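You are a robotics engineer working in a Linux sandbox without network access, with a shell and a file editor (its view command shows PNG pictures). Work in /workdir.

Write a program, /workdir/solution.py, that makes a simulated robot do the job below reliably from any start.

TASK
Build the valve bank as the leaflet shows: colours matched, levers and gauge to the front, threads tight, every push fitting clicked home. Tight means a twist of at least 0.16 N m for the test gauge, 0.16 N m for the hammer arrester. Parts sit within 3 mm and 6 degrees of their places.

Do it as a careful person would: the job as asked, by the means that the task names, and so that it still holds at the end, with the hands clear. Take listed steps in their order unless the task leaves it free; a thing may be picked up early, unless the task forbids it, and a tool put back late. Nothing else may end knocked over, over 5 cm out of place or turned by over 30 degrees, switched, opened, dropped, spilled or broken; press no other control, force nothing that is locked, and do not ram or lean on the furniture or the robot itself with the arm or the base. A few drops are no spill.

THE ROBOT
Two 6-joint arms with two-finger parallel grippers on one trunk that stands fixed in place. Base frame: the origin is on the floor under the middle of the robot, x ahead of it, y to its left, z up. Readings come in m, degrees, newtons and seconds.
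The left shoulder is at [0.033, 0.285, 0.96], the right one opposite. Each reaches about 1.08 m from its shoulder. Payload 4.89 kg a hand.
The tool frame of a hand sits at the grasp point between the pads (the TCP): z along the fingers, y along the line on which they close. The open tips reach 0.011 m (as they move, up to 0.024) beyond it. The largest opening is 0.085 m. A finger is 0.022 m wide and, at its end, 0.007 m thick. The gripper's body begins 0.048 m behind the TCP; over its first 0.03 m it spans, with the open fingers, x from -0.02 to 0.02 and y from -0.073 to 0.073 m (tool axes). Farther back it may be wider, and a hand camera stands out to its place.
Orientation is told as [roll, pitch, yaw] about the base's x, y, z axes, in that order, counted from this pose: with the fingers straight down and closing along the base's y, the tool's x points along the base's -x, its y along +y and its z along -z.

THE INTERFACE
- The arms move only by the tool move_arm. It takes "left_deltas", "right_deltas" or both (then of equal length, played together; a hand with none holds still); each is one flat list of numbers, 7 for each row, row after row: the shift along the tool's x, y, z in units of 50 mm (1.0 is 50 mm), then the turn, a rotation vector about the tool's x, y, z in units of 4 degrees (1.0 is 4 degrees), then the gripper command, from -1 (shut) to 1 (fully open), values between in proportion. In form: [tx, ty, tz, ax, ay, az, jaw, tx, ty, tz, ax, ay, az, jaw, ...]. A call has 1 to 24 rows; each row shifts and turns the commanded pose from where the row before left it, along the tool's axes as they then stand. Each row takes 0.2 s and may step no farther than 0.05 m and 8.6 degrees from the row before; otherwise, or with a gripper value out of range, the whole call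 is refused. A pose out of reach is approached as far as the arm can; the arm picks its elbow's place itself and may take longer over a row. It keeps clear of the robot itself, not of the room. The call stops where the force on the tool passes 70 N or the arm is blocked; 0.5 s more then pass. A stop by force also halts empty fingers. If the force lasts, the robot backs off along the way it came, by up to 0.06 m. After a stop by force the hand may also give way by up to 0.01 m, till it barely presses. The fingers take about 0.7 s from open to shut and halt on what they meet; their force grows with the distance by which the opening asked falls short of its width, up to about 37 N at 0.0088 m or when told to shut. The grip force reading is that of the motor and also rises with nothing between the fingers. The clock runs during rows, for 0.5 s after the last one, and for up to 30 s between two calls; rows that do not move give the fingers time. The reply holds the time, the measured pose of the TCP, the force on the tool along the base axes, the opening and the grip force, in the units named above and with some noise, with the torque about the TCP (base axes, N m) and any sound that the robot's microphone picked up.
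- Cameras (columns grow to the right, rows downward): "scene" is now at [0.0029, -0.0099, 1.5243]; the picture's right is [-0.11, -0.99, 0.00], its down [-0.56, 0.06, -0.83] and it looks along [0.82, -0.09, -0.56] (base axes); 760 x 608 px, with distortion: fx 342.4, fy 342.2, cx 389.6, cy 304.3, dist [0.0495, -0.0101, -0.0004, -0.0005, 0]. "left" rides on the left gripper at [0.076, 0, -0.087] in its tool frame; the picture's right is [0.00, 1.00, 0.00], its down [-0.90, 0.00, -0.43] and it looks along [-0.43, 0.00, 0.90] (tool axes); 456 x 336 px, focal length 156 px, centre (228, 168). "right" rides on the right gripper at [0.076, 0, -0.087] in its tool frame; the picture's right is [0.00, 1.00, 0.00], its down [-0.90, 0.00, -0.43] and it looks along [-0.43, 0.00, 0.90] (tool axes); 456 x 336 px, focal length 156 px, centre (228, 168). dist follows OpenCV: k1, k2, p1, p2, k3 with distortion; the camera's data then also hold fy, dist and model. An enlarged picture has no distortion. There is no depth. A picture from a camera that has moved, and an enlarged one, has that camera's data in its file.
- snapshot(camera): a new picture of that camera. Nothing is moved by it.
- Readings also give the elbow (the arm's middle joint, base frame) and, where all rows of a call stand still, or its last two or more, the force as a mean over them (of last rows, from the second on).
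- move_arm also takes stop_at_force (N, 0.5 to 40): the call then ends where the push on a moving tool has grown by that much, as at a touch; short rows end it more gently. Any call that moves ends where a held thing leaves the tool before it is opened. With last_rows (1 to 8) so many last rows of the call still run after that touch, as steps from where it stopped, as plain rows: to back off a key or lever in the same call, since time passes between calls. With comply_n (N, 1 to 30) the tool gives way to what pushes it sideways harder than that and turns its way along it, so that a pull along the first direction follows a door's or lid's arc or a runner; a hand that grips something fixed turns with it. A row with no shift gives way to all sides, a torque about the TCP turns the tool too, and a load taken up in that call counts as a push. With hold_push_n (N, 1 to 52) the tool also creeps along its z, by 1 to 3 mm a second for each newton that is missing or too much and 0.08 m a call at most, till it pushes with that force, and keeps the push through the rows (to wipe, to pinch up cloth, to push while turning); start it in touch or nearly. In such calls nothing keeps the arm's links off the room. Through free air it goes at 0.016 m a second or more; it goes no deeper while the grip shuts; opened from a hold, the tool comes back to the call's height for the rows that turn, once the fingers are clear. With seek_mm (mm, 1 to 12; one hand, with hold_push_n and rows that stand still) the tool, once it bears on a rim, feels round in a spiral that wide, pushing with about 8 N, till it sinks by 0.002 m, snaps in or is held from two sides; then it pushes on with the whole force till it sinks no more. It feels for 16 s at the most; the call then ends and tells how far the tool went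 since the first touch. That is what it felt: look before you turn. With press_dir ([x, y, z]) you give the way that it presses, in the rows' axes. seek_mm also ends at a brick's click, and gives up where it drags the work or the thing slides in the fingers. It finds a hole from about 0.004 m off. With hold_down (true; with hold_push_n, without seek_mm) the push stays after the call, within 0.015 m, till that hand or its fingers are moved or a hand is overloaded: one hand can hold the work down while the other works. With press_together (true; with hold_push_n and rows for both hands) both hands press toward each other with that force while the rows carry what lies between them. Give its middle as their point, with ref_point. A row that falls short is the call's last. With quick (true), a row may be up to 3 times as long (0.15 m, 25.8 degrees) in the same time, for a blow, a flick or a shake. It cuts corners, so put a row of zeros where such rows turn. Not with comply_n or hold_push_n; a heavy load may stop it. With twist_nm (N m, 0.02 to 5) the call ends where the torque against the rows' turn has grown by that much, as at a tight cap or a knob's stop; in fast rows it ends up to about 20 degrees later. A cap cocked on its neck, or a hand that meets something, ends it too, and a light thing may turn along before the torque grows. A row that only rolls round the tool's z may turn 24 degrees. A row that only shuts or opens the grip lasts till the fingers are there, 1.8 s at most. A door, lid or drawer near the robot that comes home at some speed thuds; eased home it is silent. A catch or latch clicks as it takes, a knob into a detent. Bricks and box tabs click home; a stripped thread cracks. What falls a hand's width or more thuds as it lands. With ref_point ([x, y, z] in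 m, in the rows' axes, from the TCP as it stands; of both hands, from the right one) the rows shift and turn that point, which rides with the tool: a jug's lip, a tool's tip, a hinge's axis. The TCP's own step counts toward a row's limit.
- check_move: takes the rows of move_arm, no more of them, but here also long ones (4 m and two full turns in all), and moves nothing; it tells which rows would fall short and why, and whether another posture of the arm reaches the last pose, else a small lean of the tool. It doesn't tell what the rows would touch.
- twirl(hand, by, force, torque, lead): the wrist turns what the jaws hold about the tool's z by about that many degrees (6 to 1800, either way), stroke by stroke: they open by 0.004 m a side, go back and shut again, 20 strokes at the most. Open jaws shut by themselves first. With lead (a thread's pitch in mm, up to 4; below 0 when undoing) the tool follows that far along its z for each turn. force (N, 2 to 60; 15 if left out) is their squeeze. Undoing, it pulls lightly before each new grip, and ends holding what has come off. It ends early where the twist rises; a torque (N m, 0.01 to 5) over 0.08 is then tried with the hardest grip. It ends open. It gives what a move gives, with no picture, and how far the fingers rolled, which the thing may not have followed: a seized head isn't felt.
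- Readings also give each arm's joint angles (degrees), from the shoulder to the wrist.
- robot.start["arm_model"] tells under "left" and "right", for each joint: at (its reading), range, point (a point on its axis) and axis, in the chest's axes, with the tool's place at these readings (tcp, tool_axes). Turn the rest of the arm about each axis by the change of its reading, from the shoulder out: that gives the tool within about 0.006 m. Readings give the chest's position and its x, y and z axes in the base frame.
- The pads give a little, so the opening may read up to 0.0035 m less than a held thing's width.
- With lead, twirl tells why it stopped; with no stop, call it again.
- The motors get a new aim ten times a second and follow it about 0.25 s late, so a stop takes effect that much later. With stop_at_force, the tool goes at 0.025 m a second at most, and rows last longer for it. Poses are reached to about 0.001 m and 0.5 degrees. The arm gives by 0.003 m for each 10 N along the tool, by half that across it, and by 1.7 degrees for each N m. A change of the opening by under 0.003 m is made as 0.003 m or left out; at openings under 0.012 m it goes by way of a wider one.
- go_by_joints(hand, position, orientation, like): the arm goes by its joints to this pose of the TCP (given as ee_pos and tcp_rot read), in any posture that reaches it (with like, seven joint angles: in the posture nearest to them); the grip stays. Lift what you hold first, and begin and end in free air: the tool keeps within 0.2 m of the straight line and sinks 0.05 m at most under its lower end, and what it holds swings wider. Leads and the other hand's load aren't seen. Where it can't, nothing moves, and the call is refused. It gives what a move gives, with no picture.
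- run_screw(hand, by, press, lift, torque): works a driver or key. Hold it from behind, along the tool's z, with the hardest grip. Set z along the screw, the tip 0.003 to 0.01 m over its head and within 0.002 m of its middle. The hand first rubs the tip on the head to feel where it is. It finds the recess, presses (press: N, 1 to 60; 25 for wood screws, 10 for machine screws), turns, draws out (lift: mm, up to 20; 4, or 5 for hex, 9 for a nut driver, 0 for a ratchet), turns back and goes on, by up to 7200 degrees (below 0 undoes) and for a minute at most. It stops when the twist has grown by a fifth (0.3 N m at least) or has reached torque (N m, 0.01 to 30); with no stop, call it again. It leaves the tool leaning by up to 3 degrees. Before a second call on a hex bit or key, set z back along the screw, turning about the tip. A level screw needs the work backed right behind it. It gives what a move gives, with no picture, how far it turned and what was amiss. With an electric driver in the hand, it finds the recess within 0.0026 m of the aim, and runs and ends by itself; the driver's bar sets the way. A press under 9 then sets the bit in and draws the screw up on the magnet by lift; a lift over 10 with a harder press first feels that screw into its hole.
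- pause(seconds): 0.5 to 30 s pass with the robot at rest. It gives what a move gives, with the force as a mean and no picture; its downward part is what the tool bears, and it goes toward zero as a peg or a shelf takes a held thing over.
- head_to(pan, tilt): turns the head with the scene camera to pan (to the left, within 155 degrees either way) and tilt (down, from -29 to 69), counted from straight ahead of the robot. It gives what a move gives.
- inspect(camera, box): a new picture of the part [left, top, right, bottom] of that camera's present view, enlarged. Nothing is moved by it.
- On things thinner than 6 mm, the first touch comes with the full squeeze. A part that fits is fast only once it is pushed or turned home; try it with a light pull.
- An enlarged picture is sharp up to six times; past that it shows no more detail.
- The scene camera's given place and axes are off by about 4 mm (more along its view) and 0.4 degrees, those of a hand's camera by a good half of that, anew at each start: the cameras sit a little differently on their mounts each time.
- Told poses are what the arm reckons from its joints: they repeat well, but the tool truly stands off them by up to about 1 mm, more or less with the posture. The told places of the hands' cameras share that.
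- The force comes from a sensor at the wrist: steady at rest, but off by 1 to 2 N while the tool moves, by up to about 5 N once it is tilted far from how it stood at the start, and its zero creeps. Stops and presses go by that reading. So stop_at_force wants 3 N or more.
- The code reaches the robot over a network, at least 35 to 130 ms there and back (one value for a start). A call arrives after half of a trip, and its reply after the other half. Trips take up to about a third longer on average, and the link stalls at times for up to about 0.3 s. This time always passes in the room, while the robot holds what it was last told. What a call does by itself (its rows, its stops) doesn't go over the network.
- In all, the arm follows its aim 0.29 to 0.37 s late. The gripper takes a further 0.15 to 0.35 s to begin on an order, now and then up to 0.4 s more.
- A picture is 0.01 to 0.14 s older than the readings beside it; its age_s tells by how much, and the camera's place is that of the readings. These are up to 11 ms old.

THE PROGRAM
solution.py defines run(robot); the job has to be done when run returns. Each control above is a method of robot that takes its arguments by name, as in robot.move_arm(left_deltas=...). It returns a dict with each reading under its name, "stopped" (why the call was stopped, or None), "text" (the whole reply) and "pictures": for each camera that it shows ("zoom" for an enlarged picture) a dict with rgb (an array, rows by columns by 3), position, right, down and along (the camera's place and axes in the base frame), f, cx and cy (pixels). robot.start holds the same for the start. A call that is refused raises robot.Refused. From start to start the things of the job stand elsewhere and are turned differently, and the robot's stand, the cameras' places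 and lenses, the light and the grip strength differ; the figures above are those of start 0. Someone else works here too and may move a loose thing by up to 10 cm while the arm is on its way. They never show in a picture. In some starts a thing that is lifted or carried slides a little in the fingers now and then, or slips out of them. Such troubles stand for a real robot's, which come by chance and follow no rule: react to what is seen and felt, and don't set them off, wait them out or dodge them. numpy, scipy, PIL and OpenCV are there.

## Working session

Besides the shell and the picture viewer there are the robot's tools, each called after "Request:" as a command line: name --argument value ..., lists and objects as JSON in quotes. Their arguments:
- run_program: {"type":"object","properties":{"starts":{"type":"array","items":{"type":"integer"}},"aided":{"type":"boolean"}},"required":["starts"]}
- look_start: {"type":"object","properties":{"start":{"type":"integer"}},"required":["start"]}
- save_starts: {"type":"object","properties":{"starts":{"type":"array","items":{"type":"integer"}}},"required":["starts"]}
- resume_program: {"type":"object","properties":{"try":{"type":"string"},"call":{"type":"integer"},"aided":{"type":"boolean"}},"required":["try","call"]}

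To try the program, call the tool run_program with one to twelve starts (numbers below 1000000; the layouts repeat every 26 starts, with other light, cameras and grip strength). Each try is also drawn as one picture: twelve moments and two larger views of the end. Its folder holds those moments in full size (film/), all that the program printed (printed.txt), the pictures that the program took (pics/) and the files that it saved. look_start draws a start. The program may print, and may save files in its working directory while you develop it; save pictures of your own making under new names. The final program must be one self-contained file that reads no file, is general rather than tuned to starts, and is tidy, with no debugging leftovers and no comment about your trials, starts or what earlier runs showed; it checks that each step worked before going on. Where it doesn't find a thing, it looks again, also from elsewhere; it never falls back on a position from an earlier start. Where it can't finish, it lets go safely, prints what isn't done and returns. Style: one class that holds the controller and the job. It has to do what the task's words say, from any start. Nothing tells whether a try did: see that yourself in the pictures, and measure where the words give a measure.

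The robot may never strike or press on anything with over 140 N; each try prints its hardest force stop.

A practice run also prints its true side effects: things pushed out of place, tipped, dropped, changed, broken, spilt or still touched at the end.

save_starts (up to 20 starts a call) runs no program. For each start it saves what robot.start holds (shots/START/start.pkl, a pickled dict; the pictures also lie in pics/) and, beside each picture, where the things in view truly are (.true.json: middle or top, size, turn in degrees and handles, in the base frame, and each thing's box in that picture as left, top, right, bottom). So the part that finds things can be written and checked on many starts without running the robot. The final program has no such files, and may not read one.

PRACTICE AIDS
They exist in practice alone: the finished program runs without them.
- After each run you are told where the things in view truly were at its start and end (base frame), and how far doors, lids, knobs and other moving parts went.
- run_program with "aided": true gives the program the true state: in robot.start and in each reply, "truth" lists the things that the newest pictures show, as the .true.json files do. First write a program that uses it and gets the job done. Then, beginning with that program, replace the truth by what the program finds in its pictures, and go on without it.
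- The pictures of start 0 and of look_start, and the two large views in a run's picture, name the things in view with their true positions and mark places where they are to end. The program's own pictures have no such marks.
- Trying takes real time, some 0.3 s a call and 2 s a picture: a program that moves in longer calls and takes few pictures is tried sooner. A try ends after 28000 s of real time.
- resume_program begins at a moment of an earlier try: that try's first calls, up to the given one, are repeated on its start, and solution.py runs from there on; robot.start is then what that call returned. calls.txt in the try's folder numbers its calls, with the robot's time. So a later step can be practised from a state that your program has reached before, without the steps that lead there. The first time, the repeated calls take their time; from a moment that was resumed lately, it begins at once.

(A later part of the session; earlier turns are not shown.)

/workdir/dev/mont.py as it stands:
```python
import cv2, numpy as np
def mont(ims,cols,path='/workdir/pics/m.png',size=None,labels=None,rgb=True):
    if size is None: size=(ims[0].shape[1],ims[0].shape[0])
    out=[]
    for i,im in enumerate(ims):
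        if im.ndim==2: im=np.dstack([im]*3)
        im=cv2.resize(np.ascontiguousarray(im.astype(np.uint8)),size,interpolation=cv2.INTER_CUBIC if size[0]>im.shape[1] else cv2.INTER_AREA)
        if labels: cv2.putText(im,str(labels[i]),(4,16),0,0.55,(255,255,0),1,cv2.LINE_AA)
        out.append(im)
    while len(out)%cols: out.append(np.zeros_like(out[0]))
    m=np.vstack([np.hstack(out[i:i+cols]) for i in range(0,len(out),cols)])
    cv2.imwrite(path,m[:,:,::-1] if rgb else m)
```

```bash
cd /workdir/dev && cat p5_find.py
```

```text
# ---------------------------------------------------------------- finding things by their paint

ANY = (-999, 999)
PAINTS = {  # brightness, saturation and hue against the table's grey, and what the paint counts for
    "red": (ANY, (0.55, 9), (-25, 20), 3), "blue": (ANY, (0.2, 9), (195, 255), 3),
    "green": (ANY, (0.3, 9), (62, 140), 3), "yellow": (ANY, (0.85, 9), (43, 62), 3),
    "copper": (ANY, (0.35, 1.1), (15, 34), 1), "brass": (ANY, (0.62, 1.35), (34, 53), 3),
    "wood": (ANY, (0.25, 0.68), (30, 47), 1), "black": ((-9, -0.2), (-9, 0.22), ANY, 1),
    "white": ((0.08, 9), (-9, 0.2), ANY, 1), "dial": ((0.08, 9), (-9, 0.22), ANY, 1),
    "table": ((-0.15, 0.12), (-9, 0.15), ANY, 0), "grey": ((-0.6, 9), (-9, 0.27), ANY, 0.7)}


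def paint_map(view, paint):
    """For each pixel how well it suits a paint, from -1 to 1."""
    if not view.paints:
        tone = view.tone - view.camera.grey
        reddish, yellowish = tone @ np.float32([1, -0.5, -0.5]), tone @ np.float32([0, 0.866, -0.866])
        view.colour = tone.max(2), np.hypot(reddish, yellowish), (np.degrees(np.arctan2(yellowish, reddish)) + 60) % 360 - 60
    if paint not in view.paints:
        fits = [np.minimum(value - low, high - value) / soft
                for value, (low, high), soft in zip(view.colour, PAINTS[paint], (0.3, 0.1, 3))]
        view.paints[paint] = np.clip(np.min(fits, axis=0), -0.7, 1) * (view.blind == 0)
    return view.paints[paint]


def globe(count):
    """Directions spread evenly over the sphere."""
    z = 1 - (2 * np.arange(count) + 1) / count
    turns = np.arange(count) * np.pi * (3 - np.sqrt(5))
    return np.column_stack([np.sqrt(1 - z * z) * np.cos(turns), np.sqrt(1 - z * z) * np.sin(turns), z])


VIEWPOINTS = globe(160)


def skin_of(body):
    """Spots on a shape's surface with their paints, and how much each counts as seen from each viewpoint."""
    if hasattr(body, "skin"):
        return body.skin
    chance, spots = np.random.default_rng(0), []
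    for s in (s for s in body.solids if s.paint in PAINTS):
        n = len(s.corners) // 2
        low, high, flanks = s.corners[:n], s.corners[n:], s.normals[:n]
        low_next, high_next = np.roll(low, -1, 0), np.roll(high, -1, 0)
        faces = np.concatenate([np.stack(np.broadcast_arrays(*corners), 1) for corners in (
            (low, low_next, high), (low_next, high_next, high),
            (low, low_next, low.mean(0)), (high, high_next, high.mean(0)))])
        areas = np.linalg.norm(np.cross(faces[:, 1] - faces[:, 0], faces[:, 2] - faces[:, 0]), axis=1) / 2
        count = int(areas.sum() * PAINTS[s.paint][3] / (np.linalg.norm(body.half) / 9) ** 2) + 12
        face = np.searchsorted(np.cumsum(areas), (np.arange(count) + 0.5) / count * areas.sum())
        normals = np.vstack([flanks, flanks, np.repeat(s.normals[n:], n, 0)])[face]
        points = (chance.dirichlet((1, 1, 1), count)[..., None] * faces[face]).sum(1)
        spots += [(p, normal, areas.sum() * PAINTS[s.paint][3] / count, s.paint) for p, normal in zip(points, normals)]
    points, normals, worth, paints = map(np.array, zip(*spots))
    counts = np.array([np.maximum(normals @ way, 0) * worth * ~hides(body, points + normals * 0.1 * MM, way)
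                       for way in VIEWPOINTS])
    used = counts.any(0)
    paints, layer = np.unique(paints[used], return_inverse=True)
    body.skin = Record(points=points[used], paints=paints, layer=layer, counts=counts[:, used] / counts.sum(1).mean())
    return body.skin


def unexplained(view, paints, known):
    """The maps of some paints. Bare ground speaks against a paint; another thing, which may hide it, hardly does."""
    taken, boards = np.zeros_like(view.blind), np.zeros_like(view.blind)
    for thing in known:
        for s in thing.body.solids:
            if s.paint != "steel":
                shade(boards if s.paint == "wood" else taken, view, [s], thing.pose)
    bare = np.where(boards, paint_map(view, "wood"), paint_map(view, "table")) > 0
    maps = np.array([paint_map(view, paint) for paint in paints], np.float32)
    maps = np.where(bare, np.minimum(maps, 0), np.maximum(maps, -0.25))
    maps[:, taken > 0] = -0.05
    maps[:, [0, -1]] = maps[:, :, [0, -1]] = 0
    return maps


def paint_scores(body, poses, views, maps, worth=1):
    """How well the views' colours suit a shape in each of many poses."""
    skin, scores = skin_of(body), 0
    for view, layers in zip(views, maps):
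        local = inverse(eye_of(view)) @ poses
        ways = -np.einsum("nij,ni->nj", local[:, :3, :3], local[:, :3, 3]) - body.middle
        points = (local[:, :3, :3] @ skin.points.T + local[:, :3, 3:]).astype(np.float32)
        scale = view.f / np.maximum(points[:, 2], 0.01)
        u, v = (np.clip(points[:, i] * scale + view.centre[i] + 0.5, 0, view.size[i] - 1).astype(int) for i in (0, 1))
        scores = scores + (layers[skin.layer, v, u] * worth * skin.counts[(ways @ VIEWPOINTS.T).argmax(1)]).sum(1)
    return scores / len(views)


def resting_poses(name):
    """The ways in which a thing can rest on level ground, the usual one first, each with its headings."""
    kind, round_about = kind_of(name), range(0, 360, 15)
    upright, upside_down = np.eye(4), turn(Y, 180)
    if kind == "manifold":
        return [(upright, range(-32, 33, 4))]
    if kind == "valve":
        return [(pose, round_about) for pose in (upright, upside_down, *(turn(Y, 90) @ turn(Z, r) for r in (111, -111)))]
    if kind == "gauge":
        return [(turn(Y, tilt) @ turn(Z, roll), round_about) for tilt, roll in ((90, 180), (90, 0), (66, 90), (66, -90), (0, 0))]
    standing, lying = [(upright, [0])] + [(upside_down, [0])] * (kind == "stop"), [(turn(Y, 90), round_about)]
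    return lying + standing if kind == "arrester" else standing + lying


def ground(points, known):
    """The height of what lies under some points: the table, or a board or plate on it."""
    heights = np.full(len(points), TABLE)
    for thing in known:
        board = thing.body.solids[0]
        if board.paint in ("wood", "steel"):
            low, high = board.corners.min(0), board.corners.max(0)
            local = carry(inverse(thing.pose), points)[:, :2]
            heights[((local > low[:2]) & (local < high[:2])).all(1)] = TABLE + high[2]
    return heights


def grounded(body, poses, known, leeway):
    """Poses shifted up or down to rest on the ground, or to within a leeway of that."""
    lowest = (poses[:, 2, :3] @ body.corners.T).min(1) + poses[:, 2, 3]
    under = ground(poses[:, :3, :3] @ body.middle + poses[:, :3, 3], known)
    poses[:, 2, 3] += np.clip(lowest, np.maximum(under - leeway, TABLE), under + leeway) - lowest
    return poses


def level_mask(view, corners):
    """The pixels that show a convex patch of the table."""
    mask = np.zeros_like(view.blind)
    shade(mask, view, [Record(corners=corners)], np.eye(4), 0)
    return mask


def paint_patches(name, body, view, layers, allowed):
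    """The pixels at the largest patches of each paint of a thing, each with the middle of that paint on the thing."""
    skin = skin_of(body)
    scale = view.f / np.linalg.norm(on_level(view, view.size / 2, TABLE) - eye_of(view)[:3, 3])
    for i, paint in enumerate(skin.paints):
        if paint == "grey":
            layer = np.minimum(layers[i], paint_map(view, "white"))
        elif name == "manifold" and paint not in COLOURS:
            continue
        else:
            layer = layers[i]
        points = skin.points[skin.layer == i]
        blur = 0.4 * np.linalg.norm(points.std(0)) * scale
        shrink = max(1, int(blur / 3))
        patch = cv2.resize(np.maximum(layer, 0) ** 2 * allowed, None, fx=1 / shrink, fy=1 / shrink, interpolation=cv2.INTER_AREA)
        patch = cv2.GaussianBlur(patch, (0, 0), blur / shrink) - 0.7 * cv2.GaussianBlur(patch, (0, 0), 3 * blur / shrink)
        for _ in range(4):
            _, strength, _, peak = cv2.minMaxLoc(patch)
            if strength < 0.015:
                break
            cv2.circle(patch, peak, int(3 * blur / shrink), 0, -1)
            yield (np.array(peak) + 0.5) * shrink, points.mean(0)


def laid_at(body, rest, headings, pixel, mark, view, known):
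    """Resting poses, one for each heading, that put a mark on the shape at a pixel."""
    mark = carry(rest, mark)
    lift = mark[2] - carry(rest, body.corners)[:, 2].min()
    spot = on_level(view, pixel, ground(on_level(view, pixel, [TABLE + 0.01 + lift]), known)[0] + lift)
    return grounded(body, np.array([frame(spot) @ turn(Z, h) @ frame(-mark) @ rest for h in headings]), known, 0)


def improved(body, poses, rate, known, free):
    """Random search round each pose for a better paint score; free poses may tilt and leave the ground."""
    chance, tries = np.random.default_rng(0), 40
    spread = np.array([7 * MM, 7 * MM, 5 * MM * free, 0.22 * free, 0.22 * free, 0.2]) * min(1, 0.05 / body.half.max()) ** np.repeat([-0.5, 0.7], 3)
    for share in (1, 1, 0.8, 0.6, 0.5, 0.4, 0.3, 0.2, 0.15):
        steps = chance.normal(size=(len(poses), tries, 6)) * spread * share
        steps[:, 0] = 0
        steps, trials = steps.reshape(-1, 6), np.repeat(poses, tries, 0)
        middles = trials[:, :3, :3] @ body.middle + trials[:, :3, 3]
        trials[:, :3, :3] = Rotation.from_rotvec(steps[:, 3:]).as_matrix() @ trials[:, :3, :3]
        trials[:, :3, 3] = middles + steps[:, :3] - trials[:, :3, :3] @ body.middle
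        scores = rate(grounded(body, trials, known, 0.02 * free)).reshape(-1, tries)
        poses = trials[np.arange(len(poses)) * tries + scores.argmax(1)]
    return poses[np.argsort(-scores.max(1))]


def alike(body, first, second, within=4 * MM):
    """Whether two poses put a shape's paints in about the same places."""
    skin = skin_of(body)
    marks = [skin.points[skin.layer == i].mean(0) for i in range(len(skin.paints))] + [body.half * Z * 2, np.zeros(3)]
    return np.linalg.norm(carry(first, marks) - carry(second, marks), axis=1).max() < within


def search(name, body, views, known, area, hints=()):
    """The pose of a thing over a patch of the table that the views bear out best, with a measure of trust."""
    skin = skin_of(body)
    maps = [unexplained(view, skin.paints, known) for view in views]
    rate = functools.partial(paint_scores, body, views=views, maps=maps)
    patches = list(paint_patches(name, body, views[-1], maps[-1], level_mask(views[-1], area)))
    free, candidates = len(views) > 1, list(hints)
    for rest, headings in resting_poses(name) if patches else ():
        guesses = [laid_at(body, rest, headings, *patch, views[-1], known) for patch in patches]
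        guesses = np.vstack([poses[np.argsort(-rate(poses))[:3]] for poses in guesses])
        poses = improved(body, guesses[np.argsort(-rate(guesses))[:6]], rate, known, free)
        candidates += [pose for i, pose in enumerate(poses) if not any(alike(body, pose, p) for p in poses[:i])][:4]
    usual = resting_poses(name)[0][0][2, :3]
    outline_of_area, best = cv2.convexHull(np.float32(area[:, :2])), None
    for pose, reaches in itertools.product(candidates, ((3, 2, 1.3, 0.8), (9, 7, 5, 3, 2, 1.3, 0.8))):
        near = [t for t in known if gap(t.body, t.pose, body, pose, 0.08) < 0.08]
        play = [5, 5, 5, 10, 10, 10] if free else [5, 5, 0.1, 0.1, 0.1, 8]
        pose, confirmed = fit(body, pose, views, play, reaches, near)
        overlap = -min([gap(t.body, t.pose, body, pose, 0) for t in near if t.name not in ("rack", "holder")], default=0)
        trust = confirmed + 0.5 * min(rate(pose[None])[0], 1) - 60 * max(0, overlap - 2 * MM)
        if angle(pose[2, :3], usual) < 25:
            trust *= 1.04 if free else 1.2
        if kind_of(name) == "valve":
            trust -= np.clip(0.4 - 5 * rate(pose[None], worth=skin.paints[skin.layer] != "grey")[0], 0, 0.5)
        inside = cv2.pointPolygonTest(outline_of_area, tuple(carry(pose, body.middle)[:2]), True) > -0.015
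        if inside and (best is None or trust > best.trust):
            best = Record(name=name, body=body, pose=pose, trust=trust, confirmed=confirmed)
    return best


def find_parts(names, views, known, area, hints=()):
    """Parts over a patch of the table, the surest first, so that each bit of a view speaks for one part only."""
    names, found, best = list(names), [], {}
    while names:
        for name in set(names) - set(best):
            best[name] = search(name, BODIES[name], views, known + found, area, [t.pose for t in hints if t.name == name])
        part = max(filter(None, best.values()), key=lambda t: t.trust, default=None)
        if part is None or part.trust < 0.5:
            break
        found.append(part)
        names.remove(part.name)
        best = {name: t for name, t in best.items()
                if name != part.name and not (t and np.linalg.norm(middle_of(t) - middle_of(part)) < 0.1)}
    return found


def find_fixture(name, body, view, known, area):
    """A board as the rectangle that covers most wood, or the leaflet as the long bright edge at its foot."""
    cell, reach = 2 * MM, np.array([350, 260])
    allowed = level_mask(view, area)
    if name == "leaflet":
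        worth, height, size = np.clip((view.tone - view.camera.grey).min(2), 0, 0.6), TABLE, (212, 5)
    else:
        worth = np.float32(unexplained(view, ["wood"], known)[0] > 0)
        height, size = TABLE + body.solids[0].middle[2], (body.half[1::-1] * 2 / cell).astype(int)
    corners = np.float32([[0, 0], [1, 0], [0, 1], [1, 1]] * reach * 2)
    most, pose = 0, None
    for yaw in range(-50, 51, 2):
        def spots(cells):
            return carry(shift(*area.mean(0)[:2], height) @ turn(Z, yaw), (cells - reach) @ [Y, X] * cell)
        warp = cv2.getPerspectiveTransform(np.float32(project(view, spots(corners))), corners)
        level, within = (cv2.warpPerspective(m, warp, tuple(2 * reach)) for m in (worth, allowed))
        score = cv2.blur(level, tuple(size))
        if name == "leaflet":
            score = np.roll(score, -3, 0) - np.roll(score, 3, 0)
        _, strength, _, peak = cv2.minMaxLoc(score * within)
        if strength > most:
            most, pose = strength, shift(*spots(np.array(peak))[:2], TABLE) @ turn(Z, yaw)
    if most < 0.2:
        return None
    fits = [fit(body, shift(x * MM, y * MM) @ pose, [view], [6, 6, 0.1, 0.1, 0.1, 2], (5, 4, 3, 2, 1.5))
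            for x, y in itertools.product((-5, 0, 5), repeat=2)]
    pose, confirmed = max(fits, key=lambda f: f[1])
    return Record(name=name, body=body, pose=pose, trust=most, confirmed=confirmed)
```

```bash
cd /workdir/dev && cat p6_plan.py t20.py
```

```text
# ---------------------------------------------------------------- room for the arms

def room(hand, pose, opening, things, held=None, enough=0.012):
    """The gaps that a hand, its arm and what it holds leave to the table and to each of some things."""
    bodies = [(gripper(round(opening / MM)), pose)] + ([(held.body, pose @ inverse(held.grasp.pose))] if held else [])
    middles, radii = arm_spheres(hand, pose)
    gaps = [min((middles[:, 2] - radii).min(), *(carry(p, body.corners)[:, 2].min() for body, p in bodies)) - TABLE]
    for thing in things:
        if thing.name in HANDS:
            others, sizes = arm_spheres(thing.name, thing.pose)
            least = (np.linalg.norm(middles[:, None] - others, axis=2) - radii[:, None] - sizes).min() - 0.02
        elif (middles[:, 2] - radii).min() < thing.pose[2, 3] + 2 * thing.body.half.max() + enough:
            least = (clearance(thing.body, carry(inverse(thing.pose), middles)) - radii).min()
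        else:
            least = enough
        gaps.append(min(least, *(gap(body, p, thing.body, thing.pose, enough) for body, p in bodies)))
    return np.minimum(gaps, enough)


def crowding(gaps):
    """What it costs to work with these gaps."""
    return np.inf if gaps.min() < 0.8 * MM else 3 * (np.maximum(0, 1 - gaps / (8 * MM)) ** 2).sum()


def strain(hand, *poses):
    """What it costs to reach all these poses, which is more near the arm's limits."""
    slack = np.min([posture(hand, pose).slack for pose in poses], axis=0)
    return np.where(slack < 5, np.inf, 2 * np.maximum(0, 1 - slack / 30) ** 2)[()]


def way_to(hand, start, goal, opening, things, held=None):
    """The lowest clear way from one tool pose to another, as a list of poses, or None."""
    needed = np.min([room(hand, pose, opening, things, held) for pose in (start, goal)], axis=0) - 1.5 * MM
    lowest = min(start[2, 3], goal[2, 3])

    def raised(pose, height, inward):
        rise = max(0, height - pose[2, 3])
        return frame(rise * (Z + inward * unit((shoulder(hand) - pose[:3, 3]) * [1, 1, 0]))) @ pose

    for rise, inward in itertools.product((0, 0.03, 0.06, 0.1, 0.14, 0.19, 0.25, 0.32), (0, 0.5, 1.2)):
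        stations = [start, raised(start, lowest + rise, inward), raised(goal, lowest + rise, inward), goal]
        path = [pose for a, b in zip(stations, stations[1:]) if not np.allclose(a, b) for pose in route(hand, a, b)]
        if posture(hand, np.array(path + [goal])).slack.min() > min(2, posture(hand, start).slack - 2):
            halves = [frame((a[:3, 3] + b[:3, 3]) / 2, b[:3, :3]) for a, b in zip([start] + path, path)]
            if all((room(hand, pose, opening, things, held) >= needed).all() for pose in path + halves):
                return path
    return None


def lookouts(hand, mount, spot, things):
    """Two tool poses from which a hand's camera sees a spot well, one from each side, or fewer."""
    away, poses = unit((spot - shoulder(hand)) * [1, 1, 0]), []
    marks = spot + 0.012 * np.vstack([np.eye(3), -np.eye(3)[:2]])
    for side in (-1, 1):
        options = []
        for tilt, distance, roll in itertools.product((0, 15, 30, 45), (0.11, 0.14, 0.18, 0.22), (60, 100, 25, 140)):
            z = away * np.sin(np.radians(tilt)) - Z * np.cos(np.radians(tilt))
            options.append((tilt / 30 + distance * 12 + abs(roll - 70) / 50, rolled(hand, spot - distance * z, z, side * roll)))
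        least, best = np.inf, None
        for cost, pose in sorted(options, key=lambda option: option[0]):
            cost += strain(hand, pose)
            if cost < least and room(hand, pose, 0.06, things, enough=0.02).min() >= 0.02:
                eye = (pose @ mount)[:3, 3]
                hidden = [hides(t.body, carry(inverse(t.pose), marks), carry(inverse(t.pose), eye)) for t in things]
                cost += 4 * np.any(hidden, axis=0).mean()
                if cost < least:
                    least, best = cost, pose
        poses += [best] * (best is not None)
    return poses


# ---------------------------------------------------------------- grasps, and chains of them from table to seat

def family(width, cost, heights, azimuths, tilts, depths=(0.016,), before=(np.eye(4),), aside=0):
    """Grasps as grasp_at gives them, with heights in mm, moved aside along the closing line and then by each of before."""
    return [Record(pose=at @ grasp_at(height * MM, azimuth, tilt, depth) @ shift(y=aside * np.sign(180 - azimuth)),
                   width=width * MM, cost=cost + 120 * (depth - depths[0]))
            for at, height, azimuth, tilt, depth in itertools.product(before, heights, azimuths, tilts, depths)]


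def low_grasps(width, floor):
    """Grasps from above on a low round part, with the lowest corner of the pads at a height (mm) near its axis."""
    grasps = []
    for tilt in spread(0, 8, 16, 24, 32, 40, 48, 56):
        slant = np.sin(np.radians(abs(tilt)))
        inset = min(11, 2.2 / max(slant, 0.01))
        pose = grasp_at((floor + inset * slant) * MM, 0, tilt, tip_reach(width * MM)) @ shift(x=np.sign(tilt) * (inset - 11) * MM)
        grasps.append(Record(pose=pose, width=width * MM, cost=0))
    return grasps


def spread(*angles):
    return sorted({sign * a for a in angles for sign in (-1, 1)})


@functools.lru_cache(maxsize=None)
def grasps_of(kind):
    """The ways to hold a kind of part. For a round part only those at azimuth 0 are listed."""
    top, side, bottom = spread(0, 8, 16, 24, 32, 42), spread(60, 75, 90, 105, 120), spread(150, 180)
    if kind == "gauge":
        rim = [shift(z=0.046) @ turn(X, a) for a in range(0, 360, 15)]
        grasps = (family(20, 0, [46], (90, 270), range(-135, 136, 15), (0.022, 0.03, 0.036))
                  + family(50, 0, [0], (0, 180), (45, 60, 75, 90, 105, 120, 135), (0.017, 0.020), rim))
    elif kind == "valve":
        along, across = [a + b for a in (0, 180) for b in (-18, 0, 18)], [a + b for a in (90, 270) for b in (-20, 0, 20)]
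        ends = [shift(z=0.028) @ turn(Z, a) @ turn(X, 90) for a in range(0, 360, 15)]
        grasps = (family(25.2, 0, [46], along, top) + family(27, 0.3, (12, 28), along, side + bottom)
                  + family(37.5, 0.8, [28], across, side, (0.016, 0.019), aside=5 * MM)
                  + family(37.5, 1.5, [42], across, top, aside=5 * MM)
                  + family(25.2, 1, [2], range(0, 360, 15), spread(90, 115), (0.016, 0.019))
                  + family(56.1, 2.5, [0], [0], spread(90), (0.013,), ends))
    elif kind == "arrester":
        grasps = (family(26.6, 0, [74], [0], top) + family(26.6, 0, (42, 52, 62), [0], side, (0.016, 0.020))
                  + family(26.6, 0.5, (33, 72, 80), [0], side, (0.016, 0.020)))
    elif kind == "tube":
        grasps = family(16, 0, [58], [0], top) + family(16, 0.3, (15, 37), [0], side, (0.019,))
    elif kind == "stop":
        grasps = low_grasps(25.3, 6) + family(25.3, 1, [10], [0], side + bottom, (0.018,))
    else:
        grasps = low_grasps(25.1, 2.5) + family(25.1, 1, [11], [0], side, (0.018,))
    body = BODIES.get(kind) or BODIES[f"red {kind}"]
    return [g for g in grasps if all(gap(gripper(round(g.width / MM) + 4), g.pose @ shift(z=-back), body, np.eye(4), 0) == 0
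                                     for back in (0, 0.012, 0.024))]


@functools.lru_cache(maxsize=None)
def symmetries(kind, step):
    """The turns that leave a kind of part as it is."""
    turns = [np.eye(4)] if kind in ("valve", "gauge") else [turn(Z, a) for a in range(0, 360, step)]
    if kind in ("tube", "cover"):
        half = (BODIES.get(kind) or BODIES["red tube"]).half[2]
        turns += [shift(z=half) @ turn(Y, 180) @ shift(z=-half) @ t for t in turns]
    return np.array(turns)


def cheapest(options, extra, count):
    """The few options with the least cost, after adding an extra that is slow to work out."""
    chosen = []
    for option in sorted(options, key=lambda o: o.cost):
        if option.cost >= (chosen[-1].cost if len(chosen) == count else np.inf):
            break
        option.cost += extra(option)
        if option.cost < np.inf:
            chosen = sorted(chosen + [option], key=lambda o: o.cost)[:count]
    return chosen


def stances(hand, grasp, thing, purpose):
    """The ways in which an arm can reach a grasp on a part, either where it lies or in its seat."""
    twins = symmetries(kind_of(thing.name), 15)
    tools = thing.pose @ twins @ grasp.pose
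    lean = np.degrees(np.arccos(np.clip(-tools[:, 2, 2], -1, 1)))
    usable = lean <= {"pick": 62, "push": 45, "screw": 4}[purpose]
    if not usable.any():
        return []
    twins, tools, lean = twins[usable], tools[usable], lean[usable]
    if purpose == "pick":
        reached = tools, tools @ shift(z=-0.05), shift(z=0.04) @ tools
    elif purpose == "push":
        reached = shift(z=-0.01) @ tools, shift(z=thing.travel + 0.01) @ tools
    else:
        reached = [shift(z=0.015) @ tools @ turn(Z, a) for a in range(0, 191, 10)]
    costs = (lean / 35) ** 2 + strain(hand, *reached) + abs(posture(hand, tools).roll) / 400
    return [Record(hand=hand, grasp=grasp, twin=twin, tool=tool, cost=cost)
            for twin, tool, cost in zip(twins, tools, costs) if cost < np.inf]


def tightness(stance, things):
    """What the things round a stance add to its cost. Chooses how far the fingers open there."""
    least, width = np.inf, stance.grasp.width
    shut = crowding(room(stance.hand, stance.tool, width, things))
    for extra in (0.018, 0.012, 0.007) if shut < np.inf else ():
        gaps = np.min([room(stance.hand, stance.tool @ shift(z=-back), width + extra, things) for back in (0, 0.02, 0.045)], axis=0)
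        cost = (shut + crowding(gaps)) / 2 + 60 * (0.018 - extra)
        if cost < least:
            least, stance.opening = cost, width + extra
        if crowding(gaps) < shut + 0.3:
            break
    return least


def meeting(kind, giver, given, taken, site, things):
    """Where and how the other hand best takes a part over, or None. Given and taken are the two grasps."""
    pairs = []
    for twin in symmetries(kind, 45):
        relative = inverse(given.pose) @ twin @ taken.pose
        between = angle(relative[:3, 2], Z)
        if between > 55:
            pairs.append(Record(twin=twin, relative=relative, cost=(max(0, between - 90) / 60) ** 2))

    def squeeze(pair):
        giving, taking = (gripper(round(g.width / MM) + 14) for g in (given, taken))
        return crowding(np.array([min(gap(giving, np.eye(4), taking, pair.relative @ shift(z=back), 0.008)
                                      for back in (0, -0.02, -0.045))]))

    places = [(shift(site[0] + ahead, 0, TABLE + height) @ turn(Y, -pitch) @ turn(Z, swivel), 6 * (height - 0.13) - 4 * (ahead + 0.1))
              for pitch, swivel, ahead, height in itertools.product((0, 25, 50, 75), spread(0, 25, 50), (-0.1, -0.14), (0.13, 0.19, 0.26))] if pairs else []

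    def reach(pair):
        inner = aimed(carry(inverse(given.pose), [0, 0, 0.03]), Z + pair.relative[:3, 2] + 0.01 * X, Z - pair.relative[:3, 2])
        tools = np.array([p for p, _ in places]) @ aimed(np.zeros(3), -Z, -SIDE[giver] * Y) @ inverse(inner)
        takers = tools @ pair.relative
        costs = (strain(giver, tools, tools @ shift(z=-0.06)) + strain(other(giver), takers, takers @ shift(z=-0.07))
                 + [cost for _, cost in places])
        options = [Record(tool=tool, taker=taker, cost=cost) for tool, taker, cost in zip(tools, takers, costs)]

        def cramped(option):
            giving = placed(giver, gripper(round(given.width / MM)), option.tool)
            clear = [room(giver, option.tool, given.width, things, enough=0.025).min() >= 0.025,
                     room(other(giver), option.taker, taken.width, things, enough=0.025).min() >= 0.025,
                     room(other(giver), option.taker, taken.width, [giving]).min() > 0]
            return 0 if all(clear) else np.inf

        pair.place = next(iter(cheapest(options, cramped, 1)), None)
        return pair.place.cost if pair.place else np.inf

    return next(iter(cheapest(cheapest(pairs, squeeze, 3), reach, 1)), None)


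def plan_chain(starts, seat, site, things):
    """The cheapest chain of grasps that brings a part to its seat, handing it over where need be, or None.
    A start is a stance to pick it up by, or just the hand and grasp that hold it. Each later link has
    its hand and grasp, the meeting at which it begins and the link before it; the last has its stance."""
    kind, toll = kind_of(seat.name), 9
    relays = [g for g in grasps_of(kind) if abs(g.pose[2, 2]) < 0.55 and g.cost < 0.4 and g.width < 0.03][::3]
    queue, order, settled, endings, givers = [], itertools.count(), set(), {}, [0] * 4

    def still_to_pay(hand, grasp):
        if (hand, id(grasp)) not in endings:
            endings[hand, id(grasp)] = stances(hand, grasp, seat, seat.joint)
        return min([s.cost for s in endings[hand, id(grasp)]], default=toll)

    def queue_up(step, link, ahead):
        if link.cost + ahead < np.inf:
            heapq.heappush(queue, (link.cost + ahead, next(order), step, link))

    for start in starts:
        link = Record(hand=start.hand, grasp=start.grasp, cost=start.cost + start.grasp.cost, before=None, pick=start)
        queue_up("pick" if hasattr(start, "tool") else "hold", link, still_to_pay(link.hand, link.grasp))
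    while queue:
        _, _, step, link = heapq.heappop(queue)
        key = link.hand, id(link.grasp)
        if step == "done":
            return link
        if step == "seat":
            link.cost += tightness(link.stance, things)
            queue_up("done", link, 0)
        elif key in settled:
            continue
        elif step == "hold":
            settled.add(key)
            for stance in endings[key]:
                queue_up("seat", Record(**{**vars(link), "cost": link.cost + stance.cost, "stance": stance}), 0)
            depth = len(links_of(link))
            if givers[depth] < (0, 24, 12, 0)[depth]:
                givers[depth] += 1
                queue_up("give", Record(hand=link.hand, grasp=None, cost=link.cost, giver=link), toll)
        elif step == "give":
            taker = other(link.hand)
            for grasp in grasps_of(kind):
                if still_to_pay(taker, grasp) < toll or not link.giver.before and any(grasp is g for g in relays):
                    queue_up("meet", Record(hand=taker, grasp=grasp, cost=link.cost + toll + grasp.cost, before=link.giver),
                             still_to_pay(taker, grasp))
        else:
            if step == "pick":
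                link.cost += tightness(link.pick, things)
            else:
                link.meeting = meeting(kind, link.before.hand, link.before.grasp, link.grasp, site, things)
                link.cost += link.meeting.cost if link.meeting else np.inf
            queue_up("hold", link, still_to_pay(link.hand, link.grasp))
    return None


def links_of(link):
    return links_of(link.before) + [link] if link else []
from lib import *
from multiprocessing import Pool
def seats(M):
    out=[Record(name=n,pose=M@shift(0,y*MM,0.0478),joint='screw',travel=0.01) for n,y in PORTS.items()]
    for kind,h,mouth_ in (('valve',54,72),('tube',92,110),('cover',110,166.6),('stop',149.5,166.6)):
        out+=[Record(name=f'{c} {kind}' if kind in('valve','tube') else kind,pose=M@shift(0,y*MM,h*MM),joint='push',travel=(mouth_-h)*MM) for c,y in STUBS.items()]
    return out
def world(s):
    D=Record(pose=pickle.load(open('/workdir/data/man.pkl','rb'))[1][s][0]); fix=[placed(n,FIX[n],p) for n,p in pickle.load(open(f'/workdir/data/fix{s}.pkl','rb'))]+[placed('wall',WALL,D.pose)]
    parts=[placed(n,BODIES[n],p) for n,p in pickle.load(open(f'../data/parts{s}.pkl','rb'))]
    for name,at,F in pickle.load(open(f'../data/close{s}.pkl','rb')):
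        for n,p,tr in F:
            if kind_of(n) in ('valve','gauge','arrester'): parts=[t for t in parts if t.name!=n]+[placed(n,BODIES[n],p)]
    return D,fix,parts
def one(s):
    D,fix,parts=world(s); built=[]; txt=[]; T0=time.time()
    S=seats(D.pose); tl={t.name:angle(t.pose[:3,2],Z)>20 for t in parts}; S[2:6]=sorted(S[2:6],key=lambda q:tl.get(q.name,0))
    for seat in S:
        t0=time.time(); c=[t for t in parts if t.name==seat.name]
        if c:
            part=c[0]; parts=[t for t in parts if t is not part]; things=fix+parts+built
            starts=[o for h in HANDS for g in grasps_of(kind_of(part.name)) for o in stances(h,g,part,'pick')]
            t1=time.time(); L=links_of(plan_chain(starts,seat,D.pose[:3,3],things))
            if not L: txt.append(f'{seat.name}: FAIL({len(starts)})')
            elif len(L)>1+(part.name=='arrester')+(part.name in('gauge','arrester') or tl.get(part.name,0)) or L[-1].cost>9*len(L)-5 or time.time()-t0>4: txt.append('%s: %s %.1f+%.1f+%.1f (%.0f+%.0fs)'%(seat.name[:3]+seat.name[-5:-3],''.join(l.hand[0]+'%d'%(l.grasp.width*1000) for l in L),L[0].cost,L[-1].cost-L[0].cost,angle(L[-1].stance.tool[:3,2],-Z),t1-t0,time.time()-t1))
        built.append(placed(seat.name,BODIES[seat.name],seat.pose))
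    print(s,'%.0fs'%(time.time()-T0),' | '.join(txt),flush=True)
if __name__=='__main__':
    t0=time.time(); print({k:len(grasps_of(k)) for k in ('gauge','valve','arrester','tube','stop','cover')},time.time()-t0)
    S=[int(a) for a in sys.argv[1:]] or range(26)
    with Pool(2) as p: p.map(one,S,1)
```

```bash
cd /workdir/dev && cat xp.py e1.py lib.py; cat t12.py t15.py; ls; ls ../data ../runs | head -80
```

```text
import pickle, time
np.set_printoptions(precision=4,suppress=True,linewidth=160)
def lookpose(eye,target,down):
    a=unit(np.array(target)-eye); T=aimed(eye,a,np.cross(down,a))
    return T@inverse(MOUNT)
MOUNT=aimed((0.0755,0,-0.0878),(-0.430,0,0.903),Y)
class C:
    def __init__(s,robot):
        s.robot=robot; s.r=robot.start; s.jaw={h:(1.0 if s.r[h+'_finger_force']<5 else -1.0) for h in HANDS}; s.out={}
    def pose(s,h):
        return frame(s.r[h+'_ee_pos'],Rotation.from_euler('xyz',s.r[h+'_tcp_rot'],degrees=True).as_matrix()@DOWN)
    def play(s,h,poses,start=None,**o):
        poses=[s.pose(h) if start is None else start]+list(poses)
        rows=[[*(inverse(a)@b)[:3,3]/0.05,*rotation_between(a,b)/4,s.jaw[h]] for a,b in zip(poses,poses[1:])]
        for i in range(0,len(rows),24):
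            s.r=s.robot.move_arm(**{h+'_deltas':[float(x) for r in rows[i:i+24] for x in r]},**o)
            ex=[l for l in s.r['text'].split('\n') if not any(l.startswith(k) for k in ('left','right','clock','chest','head'))]
            if ex: print('   >>',ex,[k for k in s.r if not any(k.startswith(q) for q in ('left','right','clock','chest','head','text','truth','pictures','stopped'))])
            if s.r['stopped']: break
        return s.r
    def go(s,h,T,**o): return s.play(h,route(h,s.pose(h),T),**o)
    def lin(s,h,T,pace=0.02,**o): return s.play(h,line(s.pose(h),T,pace),**o)
    def rel(s,h,d,pace=0.02,**o): return s.lin(h,shift(*d)@s.pose(h),pace,**o)
    def still(s,h,n=2,**o): return s.play(h,[s.pose(h)]*n,**o)
    def fine(s,h,T):
        s.lin(h,T); s.still(h); s.lin(h,T); s.still(h)
    def grip(s,h,w):
        s.jaw[h]=float(np.clip(w/0.0425-1,-1,1)); s.still(h,1)
    def say(s,h,tag=''):
        r=s.r; extra=[l for l in r['text'].split('\n') if not any(l.startswith(k) for k in ('left','right','clock','chest','head'))]
        print(f"{tag:14s} t={r['clock']} {h[0]} p={r[h+'_ee_pos']} rot={r[h+'_tcp_rot']} F={r[h+'_force']} M={r[h+'_moment']} w={r[h+'_gripper_width']} g={r[h+'_finger_force']}",r['stopped'] or '')
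    def shot(s,name,cam,P,half):
        if cam=='scene':
            p=s.robot.start['pictures'].get('scene') or s.robot.snapshot(camera='scene')['pictures']['scene']
            T=frame(p['position'],np.column_stack([p['right'],p['down'],p['along']])); f,cx,cy,k=p['f'],p['cx'],p['cy'],0.8
        else: T=s.pose(cam)@MOUNT; f,cx,cy,k=156.3,228,168,336/456
        q=carry(inverse(T),P); u,v=cx+f*q[0]/q[2],cy+f*q[1]/q[2]; w=f*half/q[2]
        z=s.robot.inspect(camera=cam,box=[int(u-w),int(v-w*k),int(u+w),int(v+w*k)])['pictures']['zoom']
        z['cam']=cam; z['pose']={h:s.pose(h) for h in HANDS}; z['width']={h:s.r[h+'_gripper_width'] for h in HANDS}; s.out[name]=z
        pickle.dump(s.out,open('geo.pkl','wb'))
def vert(x,y,z,yaw=0,tilt=0): return shift(x,y,z)@turn(Z,yaw)@turn(Y,-tilt)@frame(axes=DOWN)
def both(c,goals):
    rows={}
    for h,T in goals.items():
        ps=[c.pose(h)]+route(h,c.pose(h),T,0.048,8.3)
        rows[h]=[[*(inverse(a)@b)[:3,3]/0.05,*rotation_between(a,b)/4,1] for a,b in zip(ps,ps[1:])]
    n=max(map(len,rows.values()))
    for h in rows: rows[h]+=[[0,0,0,0,0,0,1]]*(n-len(rows[h]))
    for i in range(0,n,24):
        c.r=c.robot.move_arm(**{h+'_deltas':[float(x) for r in rows[h][i:i+24] for x in r] for h in rows})
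        if c.r['stopped']: print(c.r['stopped'])
def project(pic,P):
    d=np.asarray(P,float)-pic['position']
    x=d@pic['right']/(d@pic['along']); y=d@pic['down']/(d@pic['along'])
    if 'dist' in pic:
        k1,k2,p1,p2,k3=pic['dist']; r2=x*x+y*y; g=1+k1*r2+k2*r2*r2+k3*r2**3
        x,y=x*g+2*p1*x*y+p2*(r2+2*x*x), y*g+p1*(r2+2*y*y)+2*p2*x*y
    return np.stack([pic['cx']+pic['f']*x, pic['cy']+pic.get('fy',pic['f'])*y],-1)
def merge(out,r):
    if isinstance(out['truth'],dict): out['truth']=out['truth']['things']
    ts=r.get('truth') or []
    for t in ts['things'] if isinstance(ts,dict) else ts:
        if not any(t['name']==o['name'] and np.linalg.norm(np.subtract(t['centre'],o['centre']))<0.005 for o in out['truth']): out['truth'].append(t)
def run(robot):
    c=C(robot); t0=time.time()
    both(c,{h:vert(0.45,0.41*SIDE[h],1.30) for h in HANDS})
    c.r=robot.head_to(pan=0,tilt=42)
    r=robot.snapshot(camera='scene'); p=r['pictures']['scene']; out={'wide':p,'truth':r.get('truth'),'tiles':[]}
    for y in (0.44,0.09,-0.24,-0.56):
        u,v=project(p,(0.80,y,0.76)); r=robot.inspect(camera='scene',box=[int(u)-90,int(v)-76,int(u)+90,int(v)+68]); out['tiles'].append(r['pictures']['zoom']); merge(out,r)
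    rgb=p['rgb'].astype(np.float32)+8
    g=np.array([[x,y,0.74] for x in np.arange(0.68,1.0,0.02) for y in np.arange(-0.5,0.2,0.02)]); uv=project(p,g).astype(int)
    grey=np.median(rgb[uv[:,1],uv[:,0]],0); n=np.log(rgb/grey); a=n[...,0]-n[...,1]; b=n[...,1]-n[...,2]
    M=[(a>0.5)&(b<0.3),(b<-0.25),(a<-0.2)&(b>0.2),(b>0.9)&(a<0.35),(a>0.35)&(b>0.3)]
    M=[cv2.GaussianBlur(m.astype(np.float32),(0,0),1.2) for m in M]
    H=np.array([[x,y,w] for x in np.arange(0.74,0.92,0.004) for y in np.arange(-0.25,0.2,0.004) for w in np.radians(np.arange(-6,6.1,1))])
    sc=0
    for k,(px,py,pz) in [(i,(-0.039,0.09-0.06*i+e,0.743)) for i in range(4) for e in (-0.02,0.02)]+[(4,(0,y,0.768)) for y in (-0.17,-0.13,0.13,0.17)]:
        Q=np.column_stack([H[:,0]+px*np.cos(H[:,2])-py*np.sin(H[:,2]),H[:,1]+px*np.sin(H[:,2])+py*np.cos(H[:,2]),np.full(len(H),pz)])
        uv=project(p,Q).astype(int); sc=sc+M[k][uv[:,1],uv[:,0]]
    x,y,w=H[sc.argmax()]; out['cal']=[]
    for roll,z in ((-110,0.93),(0,0.90),(110,0.93)):
        both(c,{h:rolled(h,(x-0.01,y+0.15*SIDE[h],z),-Z,roll) for h in HANDS}); 
        c.r=robot.pause(seconds=0.5)
        for h in HANDS:
            q=carry(inverse(c.pose(h)@MOUNT),(x-0.01,y+0.12*SIDE[h],0.77)); u,v=228+156*q[0]/q[2],168+156*q[1]/q[2]
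            u=np.clip(u,114,342); v=np.clip(v,84,252)
            r=robot.inspect(camera=h,box=[int(u)-114,int(v)-84,int(u)+114,int(v)+84]); zz=r['pictures']['zoom']; merge(out,r)
            zz['cam']=h; zz['pose']={k:c.pose(k) for k in HANDS}; out['cal'].append(zz)
    out['looks']=[]; count={}
    both(c,{h:vert(0.6,0.36*SIDE[h],1.0) for h in HANDS})
    jobs={'left':[],'right':[]}
    out['truth']+=[dict(name=k,centre=v,crude=True) for k,v in crude(out,x,y).items()]
    for t in out['truth']['things'] if isinstance(out['truth'],dict) else out['truth']:
        n=t['name']; k=n.split()[-1]; P=np.array(t['centre']); lying=t.get('tilt',0)>20 or k in('gauge','arrester')
        if k not in ('gauge','arrester','valve','tube','cover','stop'): continue
        if not lying:
            count[k]=count.get(k,0)+1
            if count[k]>(2 if k=='cover' else 1): continue
        h='left' if k in('valve','tube') else 'right'
        for roll in ((-60,60) if lying else (0,)): jobs[h].append((n,P,roll))
    for h in HANDS:
        for n,P,roll in jobs[h]:
            away=unit((P-shoulder(h))*[1,1,0])
            for tilt in (0,10,20,30,40):
                tilt=max(tilt,20 if P[0]>0.93 else 0)
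                z=np.sin(np.radians(tilt))*away-np.cos(np.radians(tilt))*Z
                T=rolled(h,P-z*(0.875-P[2])/-z[2],z,roll)
                if posture(h,T).slack>8: break
            both(c,{h:T})
            q=carry(inverse(c.pose(h)@MOUNT),P); u,v=228+156*q[0]/q[2],168+156*q[1]/q[2]; w=156*0.09/q[2]
            zz=robot.inspect(camera=h,box=[int(u-w),int(v-w*0.737),int(u+w),int(v+w*0.737)])['pictures']['zoom']
            zz['cam']=h; zz['pose']={k:c.pose(k) for k in HANDS}; zz['name']=n; zz['at']=P; out['looks'].append(zz)
        both(c,{h:vert(0.6,0.36*SIDE[h],1.0)})
    pickle.dump(out,open('survey.pkl','wb'))
import sys,pickle,time,os; sys.path.insert(0,'/workdir/dev')
os.environ['OMP_NUM_THREADS']='1'; os.environ['OPENBLAS_NUM_THREADS']='1'
from mont import mont
for _f in ('p1_geom','p2_arm','p3_see','p4_parts','p5_find','p6_plan'):
    if os.path.exists(f'/workdir/dev/{_f}.py'): exec(compile(open(f'/workdir/dev/{_f}.py').read(),_f,'exec'))
np.set_printoptions(precision=4,suppress=True,linewidth=170)
def cams(): return {n:Record(mount=np.eye(4),grey=None,play=[4,4,6,.4,.4,.4] if n=='scene' else [2.5,2.5,3,.25,.25,.25]) for n in ('scene','left','right')}
def load(s):
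    d=pickle.load(open(f'/workdir/data/sv/{s}.pkl','rb')); C=cams()
    def mk(p,cam):
        v=make_view(p,C[cam]); v.rgb=p['rgb']; v.name=p.get('name'); v.at=p.get('at'); v.cam=cam
        for h,T in p.get('pose',{}).items(): shade(v.blind,v,gripper(85).solids,T,3)
        return v
    D=Record(cams=C,truth=d['truth'],scene=mk(joined(d['tiles']),'scene'),cal=[mk(p,p['cam']) for p in d['cal']],looks=[mk(p,p['cam']) for p in d['looks']])
    P=d['cal'][2]['pose']['left'][:3,3]; D.rough=shift(P[0]+0.01,P[1]-0.15,0.74)
    return D
def draw(v,things,k=1,crop=None,col=(0,255,255)):
    im=cv2.resize(v.rgb,None,fx=k,fy=k,interpolation=cv2.INTER_CUBIC)
    for body,pose in things:
        pts=outline(body,carry(inverse(pose),eye_of(v)[:3,3]),2*MM)[0]
        for u in project(v,carry(pose,pts)):
            if np.abs(u).max()<5000: cv2.circle(im,tuple(np.round(((u+0.5)*k-0.5)*16).astype(int)),12,col,-1,cv2.LINE_AA,4)
    if crop is not None:
        u=project(v,crop[0])*k; w=int(crop[1]*k*v.f/np.linalg.norm(crop[0]-eye_of(v)[:3,3])); im=cv2.getRectSubPix(im,(2*w,int(1.48*w)),tuple(map(float,u)))
    return im
def dims_terms(make,P,keys,pose,view,reach,blockers=()):
    """edge terms plus jacobian wrt shape parameters"""
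    body=make.cache[0]; t=edge_terms(body,pose,view,reach,blockers)
    if t is None: return None,None
    loc=carry(inverse(pose),t.points); ab=body.b-body.a
    pts,e=outline(body,carry(inverse(pose),eye_of(view)[:3,3]),max(1.5*MM,body.half.max()/50))
    from scipy.spatial import cKDTree
    e=e[cKDTree(pts).query(loc)[1]]; al=((loc-body.a[e])*ab[e]).sum(1)/(ab[e]**2).sum(1)
    J=np.column_stack([(((b.a[e]+(b.b-b.a)[e]*al[:,None]-loc)@pose[:3,:3].T)*t.slope).sum(1)/0.01 for b in make.cache[1:]])
    return t,J
def prep(make,P,keys): make.cache=[make(P)]+[make({**P,k:P[k]+0.01}) for k in keys]
def loadc(s):
    D=load(s); D.pose,m=pickle.load(open('/workdir/data/man.pkl','rb'))[1][s]
    for k in m: D.cams[k].mount=m[k]
    return D
def ortho(v,T,xs,ys,k=2.5):
    g=np.stack(np.meshgrid(np.arange(xs[1],xs[0],-1/k),np.arange(ys[1],ys[0],-1/k),[0],indexing='ij'),-1)[:,:,0]*MM
    im=cv2.remap(v.rgb,project(v,carry(T,g)).astype(np.float32),None,cv2.INTER_CUBIC)
    for x in range(xs[0]//20*20+20,xs[1],20):
        r=int((xs[1]-x)*k); im[r,::4]=(0,255,255); cv2.putText(im,str(x),(0,r),0,0.4,(255,255,0))
    for y in range(ys[0]//20*20+20,ys[1],20):
        c=int((ys[1]-y)*k); im[::4,c]=(0,255,255); cv2.putText(im,str(y),(c,10),0,0.35,(255,255,0))
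    return im
def regrey(v,pose):
    g=np.stack(np.meshgrid([-0.16,-0.13,-0.1,-0.08,0.09,0.11],np.arange(-0.45,0.2,0.01),[0]),-1).reshape(-1,3)
    uv=project(v,carry(pose,g)).round().astype(int); uv=uv[((uv>0)&(uv<v.size)).all(1)]; return v.tone[uv[:,1],uv[:,0]]
FIX={'manifold':MANIFOLD,'rack':RACK,'holder':HOLDER,'leaflet':LEAFLET}
def loadf(s):
    D=loadc(s)
    for c in D.cams: D.cams[c].grey=np.median(np.vstack([regrey(w,D.pose) for w in [D.scene]+D.cal if w.cam==c]),0)
    D.fix=[Record(name=n,body=FIX[n],pose=p) for n,p in pickle.load(open(f'/workdir/data/fix{s}.pkl','rb'))]
    D.area=carry(D.pose,[(x,y,0) for x in (-0.197,0.42) for y in (-0.592,0.592)])
    return D
def terr(D,t):
    k=t.name.split(); c=carry(t.pose,t.body.middle)
    cs=[q for q in D.truth if 'crude' not in q and q['name'].split()[-1]==k[-1] and (len(k)==1 or q['name'].startswith(k[0]))]
    if not cs: return None,None
    q=min(cs,key=lambda q:np.linalg.norm(q['centre']-c)); return (c-q['centre'])*1000,q
from lib import *
from multiprocessing import Pool
ORDER=[f'{c} tube' for c in COLOURS]+[f'{c} valve' for c in COLOURS]+['gauge','arrester']+['stop']*4+['cover']*4
def one(s):
    D=loadf(s); t0=time.time(); v=D.scene; out=list(D.fix); txt=[]
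    F=find_parts(ORDER,[v],D.fix,D.area); miss=list(ORDER); [miss.remove(t.name) for t in F]; txt+=['MISSING %s'%miss]*bool(miss)
    for t in F:
        n=t.name
        out.append(t); e,q=terr(D,t); tilt=angle(t.pose[:3,2],Z)
        if t.trust<0.8 or e is not None and (np.linalg.norm(e)>4.5 or abs(tilt-q.get('tilt',0))>20): txt.append('%s %.2f/%.2f e%s t%d/%s'%(n,t.trust,t.confirmed,'-' if e is None else '%.0f'%np.linalg.norm(e),tilt,'-' if q is None else q.get('tilt')))
    pickle.dump([(o.name,o.pose) for o in out[4:]],open(f'../data/parts{s}.pkl','wb'))
    print(s,'%.1fs'%(time.time()-t0),' | '.join(txt),flush=True)
    return draw(v,[(o.body,o.pose) for o in out[4:]])[50:-50,250:-150]
S=[int(a) for a in sys.argv[1:]] or range(26)
with Pool(2) as p: ims=p.map(one,S)
pickle.dump(ims,open('/tmp/ims.pkl','wb'))
from lib import *
from multiprocessing import Pool
ORDER=[f'{c} tube' for c in COLOURS]+[f'{c} valve' for c in COLOURS]+['gauge','arrester']+['stop']*4+['cover']*4
def one(s):
    D=loadf(s); parts=[Record(name=n,body=BODIES[n],pose=p) for n,p in pickle.load(open(f'../data/parts{s}.pkl','rb'))]
    groups={}; ims=[]; res=[]
    for v in D.looks: groups.setdefault((v.name,tuple(v.at)),[]).append(v)
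    for (name,at),vs in groups.items():
        if len(vs)<2: continue
        t0=time.time(); at=np.array(at); area=at*[1,1,0]+Z*TABLE+0.06*np.array([heading(a) for a in range(0,360,45)])
        near=[t for t in parts if np.linalg.norm((middle_of(t)-at)[:2])<0.06]; far=[t for t in parts if not any(t is q for q in near)]
        names=list(ORDER); [names.remove(t.name) for t in far]
        F=find_parts(names,vs,D.fix+far,area,near); txt=[]
        for t in F:
            e,q=terr(D,t); tilt=angle(t.pose[:3,2],Z)
            txt.append('%s %.2f/%.2f e%s t%d/%s'%(t.name,t.trust,t.confirmed,'-' if e is None else '%.1f'%np.linalg.norm(e),tilt,'-' if q is None else q.get('tilt')))
        lost=[t.name for t in near if t.name not in [f.name for f in F]]
        print(s,name[:5],'%.1fs'%(time.time()-t0),' | '.join(txt),'LOST %s'%lost if lost else '',flush=True)
        ims.append((f'{s} {name}',[draw(v,[(t.body,t.pose) for t in F]) for v in vs])); res.append((name,at,[(t.name,t.pose,t.trust) for t in F]))
    pickle.dump(res,open(f'../data/close{s}.pkl','wb'))
    return ims
S=[int(a) for a in sys.argv[1:]] or range(26)
with Pool(2) as p: ims=sum(p.map(one,S),[])
pickle.dump(ims,open('/tmp/ims.pkl','wb'))
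base0.py
crude.py
e1.py
lib.py
mont.py
p1_geom.py
p2_arm.py
p3_see.py
p4_parts.py
p5_find.py
p6_plan.py
shapefit.py
show.py
t1.py
t10.py
t11.py
t11b.py
t12.py
t13.py
t14.py
t15.py
t16.py
t17.py
t18.py
t19.py
t2.py
t20.py
t21.py
t2b.py
t3.py
t4.py
t5.py
t6.py
t7.py
t8.py
t9.py
xp.py
../data:
P0.pkl
P1.pkl
close0.pkl
close1.pkl
close10.pkl
close11.pkl
close12.pkl
close13.pkl
close14.pkl
close15.pkl
close16.pkl
close17.pkl
close18.pkl
close19.pkl
close2.pkl
close20.pkl
close21.pkl
close22.pkl
close23.pkl
close24.pkl
close25.pkl
close3.pkl
close4.pkl
close5.pkl
close6.pkl
close7.pkl
close8.pkl
close9.pkl
coarse.pkl
fix0.pkl
fix1.pkl
fix10.pkl
fix11.pkl
fix12.pkl
fix13.pkl
fix14.pkl
fix15.pkl
fix16.pkl
fix17.pkl
fix18.pkl
fix19.pkl
fix2.pkl
fix20.pkl
fix21.pkl
fix22.pkl
fix23.pkl
fix24.pkl
fix25.pkl
fix3.pkl
fix4.pkl
fix5.pkl
fix6.pkl
fix7.pkl
fix8.pkl
fix9.pkl
man.pkl
man0.pkl
paint.pkl
parts0.pkl
parts1.pkl
parts10.pkl
parts11.pkl
parts12.pkl
parts13.pkl
parts14.pkl
parts15.pkl
parts16.pkl
parts17.pkl
parts18.pkl
parts19.pkl
parts2.pkl
parts20.pkl
parts21.pkl
parts22.pkl
parts23.pkl
parts24.pkl
parts25.pkl
parts3.pkl
parts4.pkl
```

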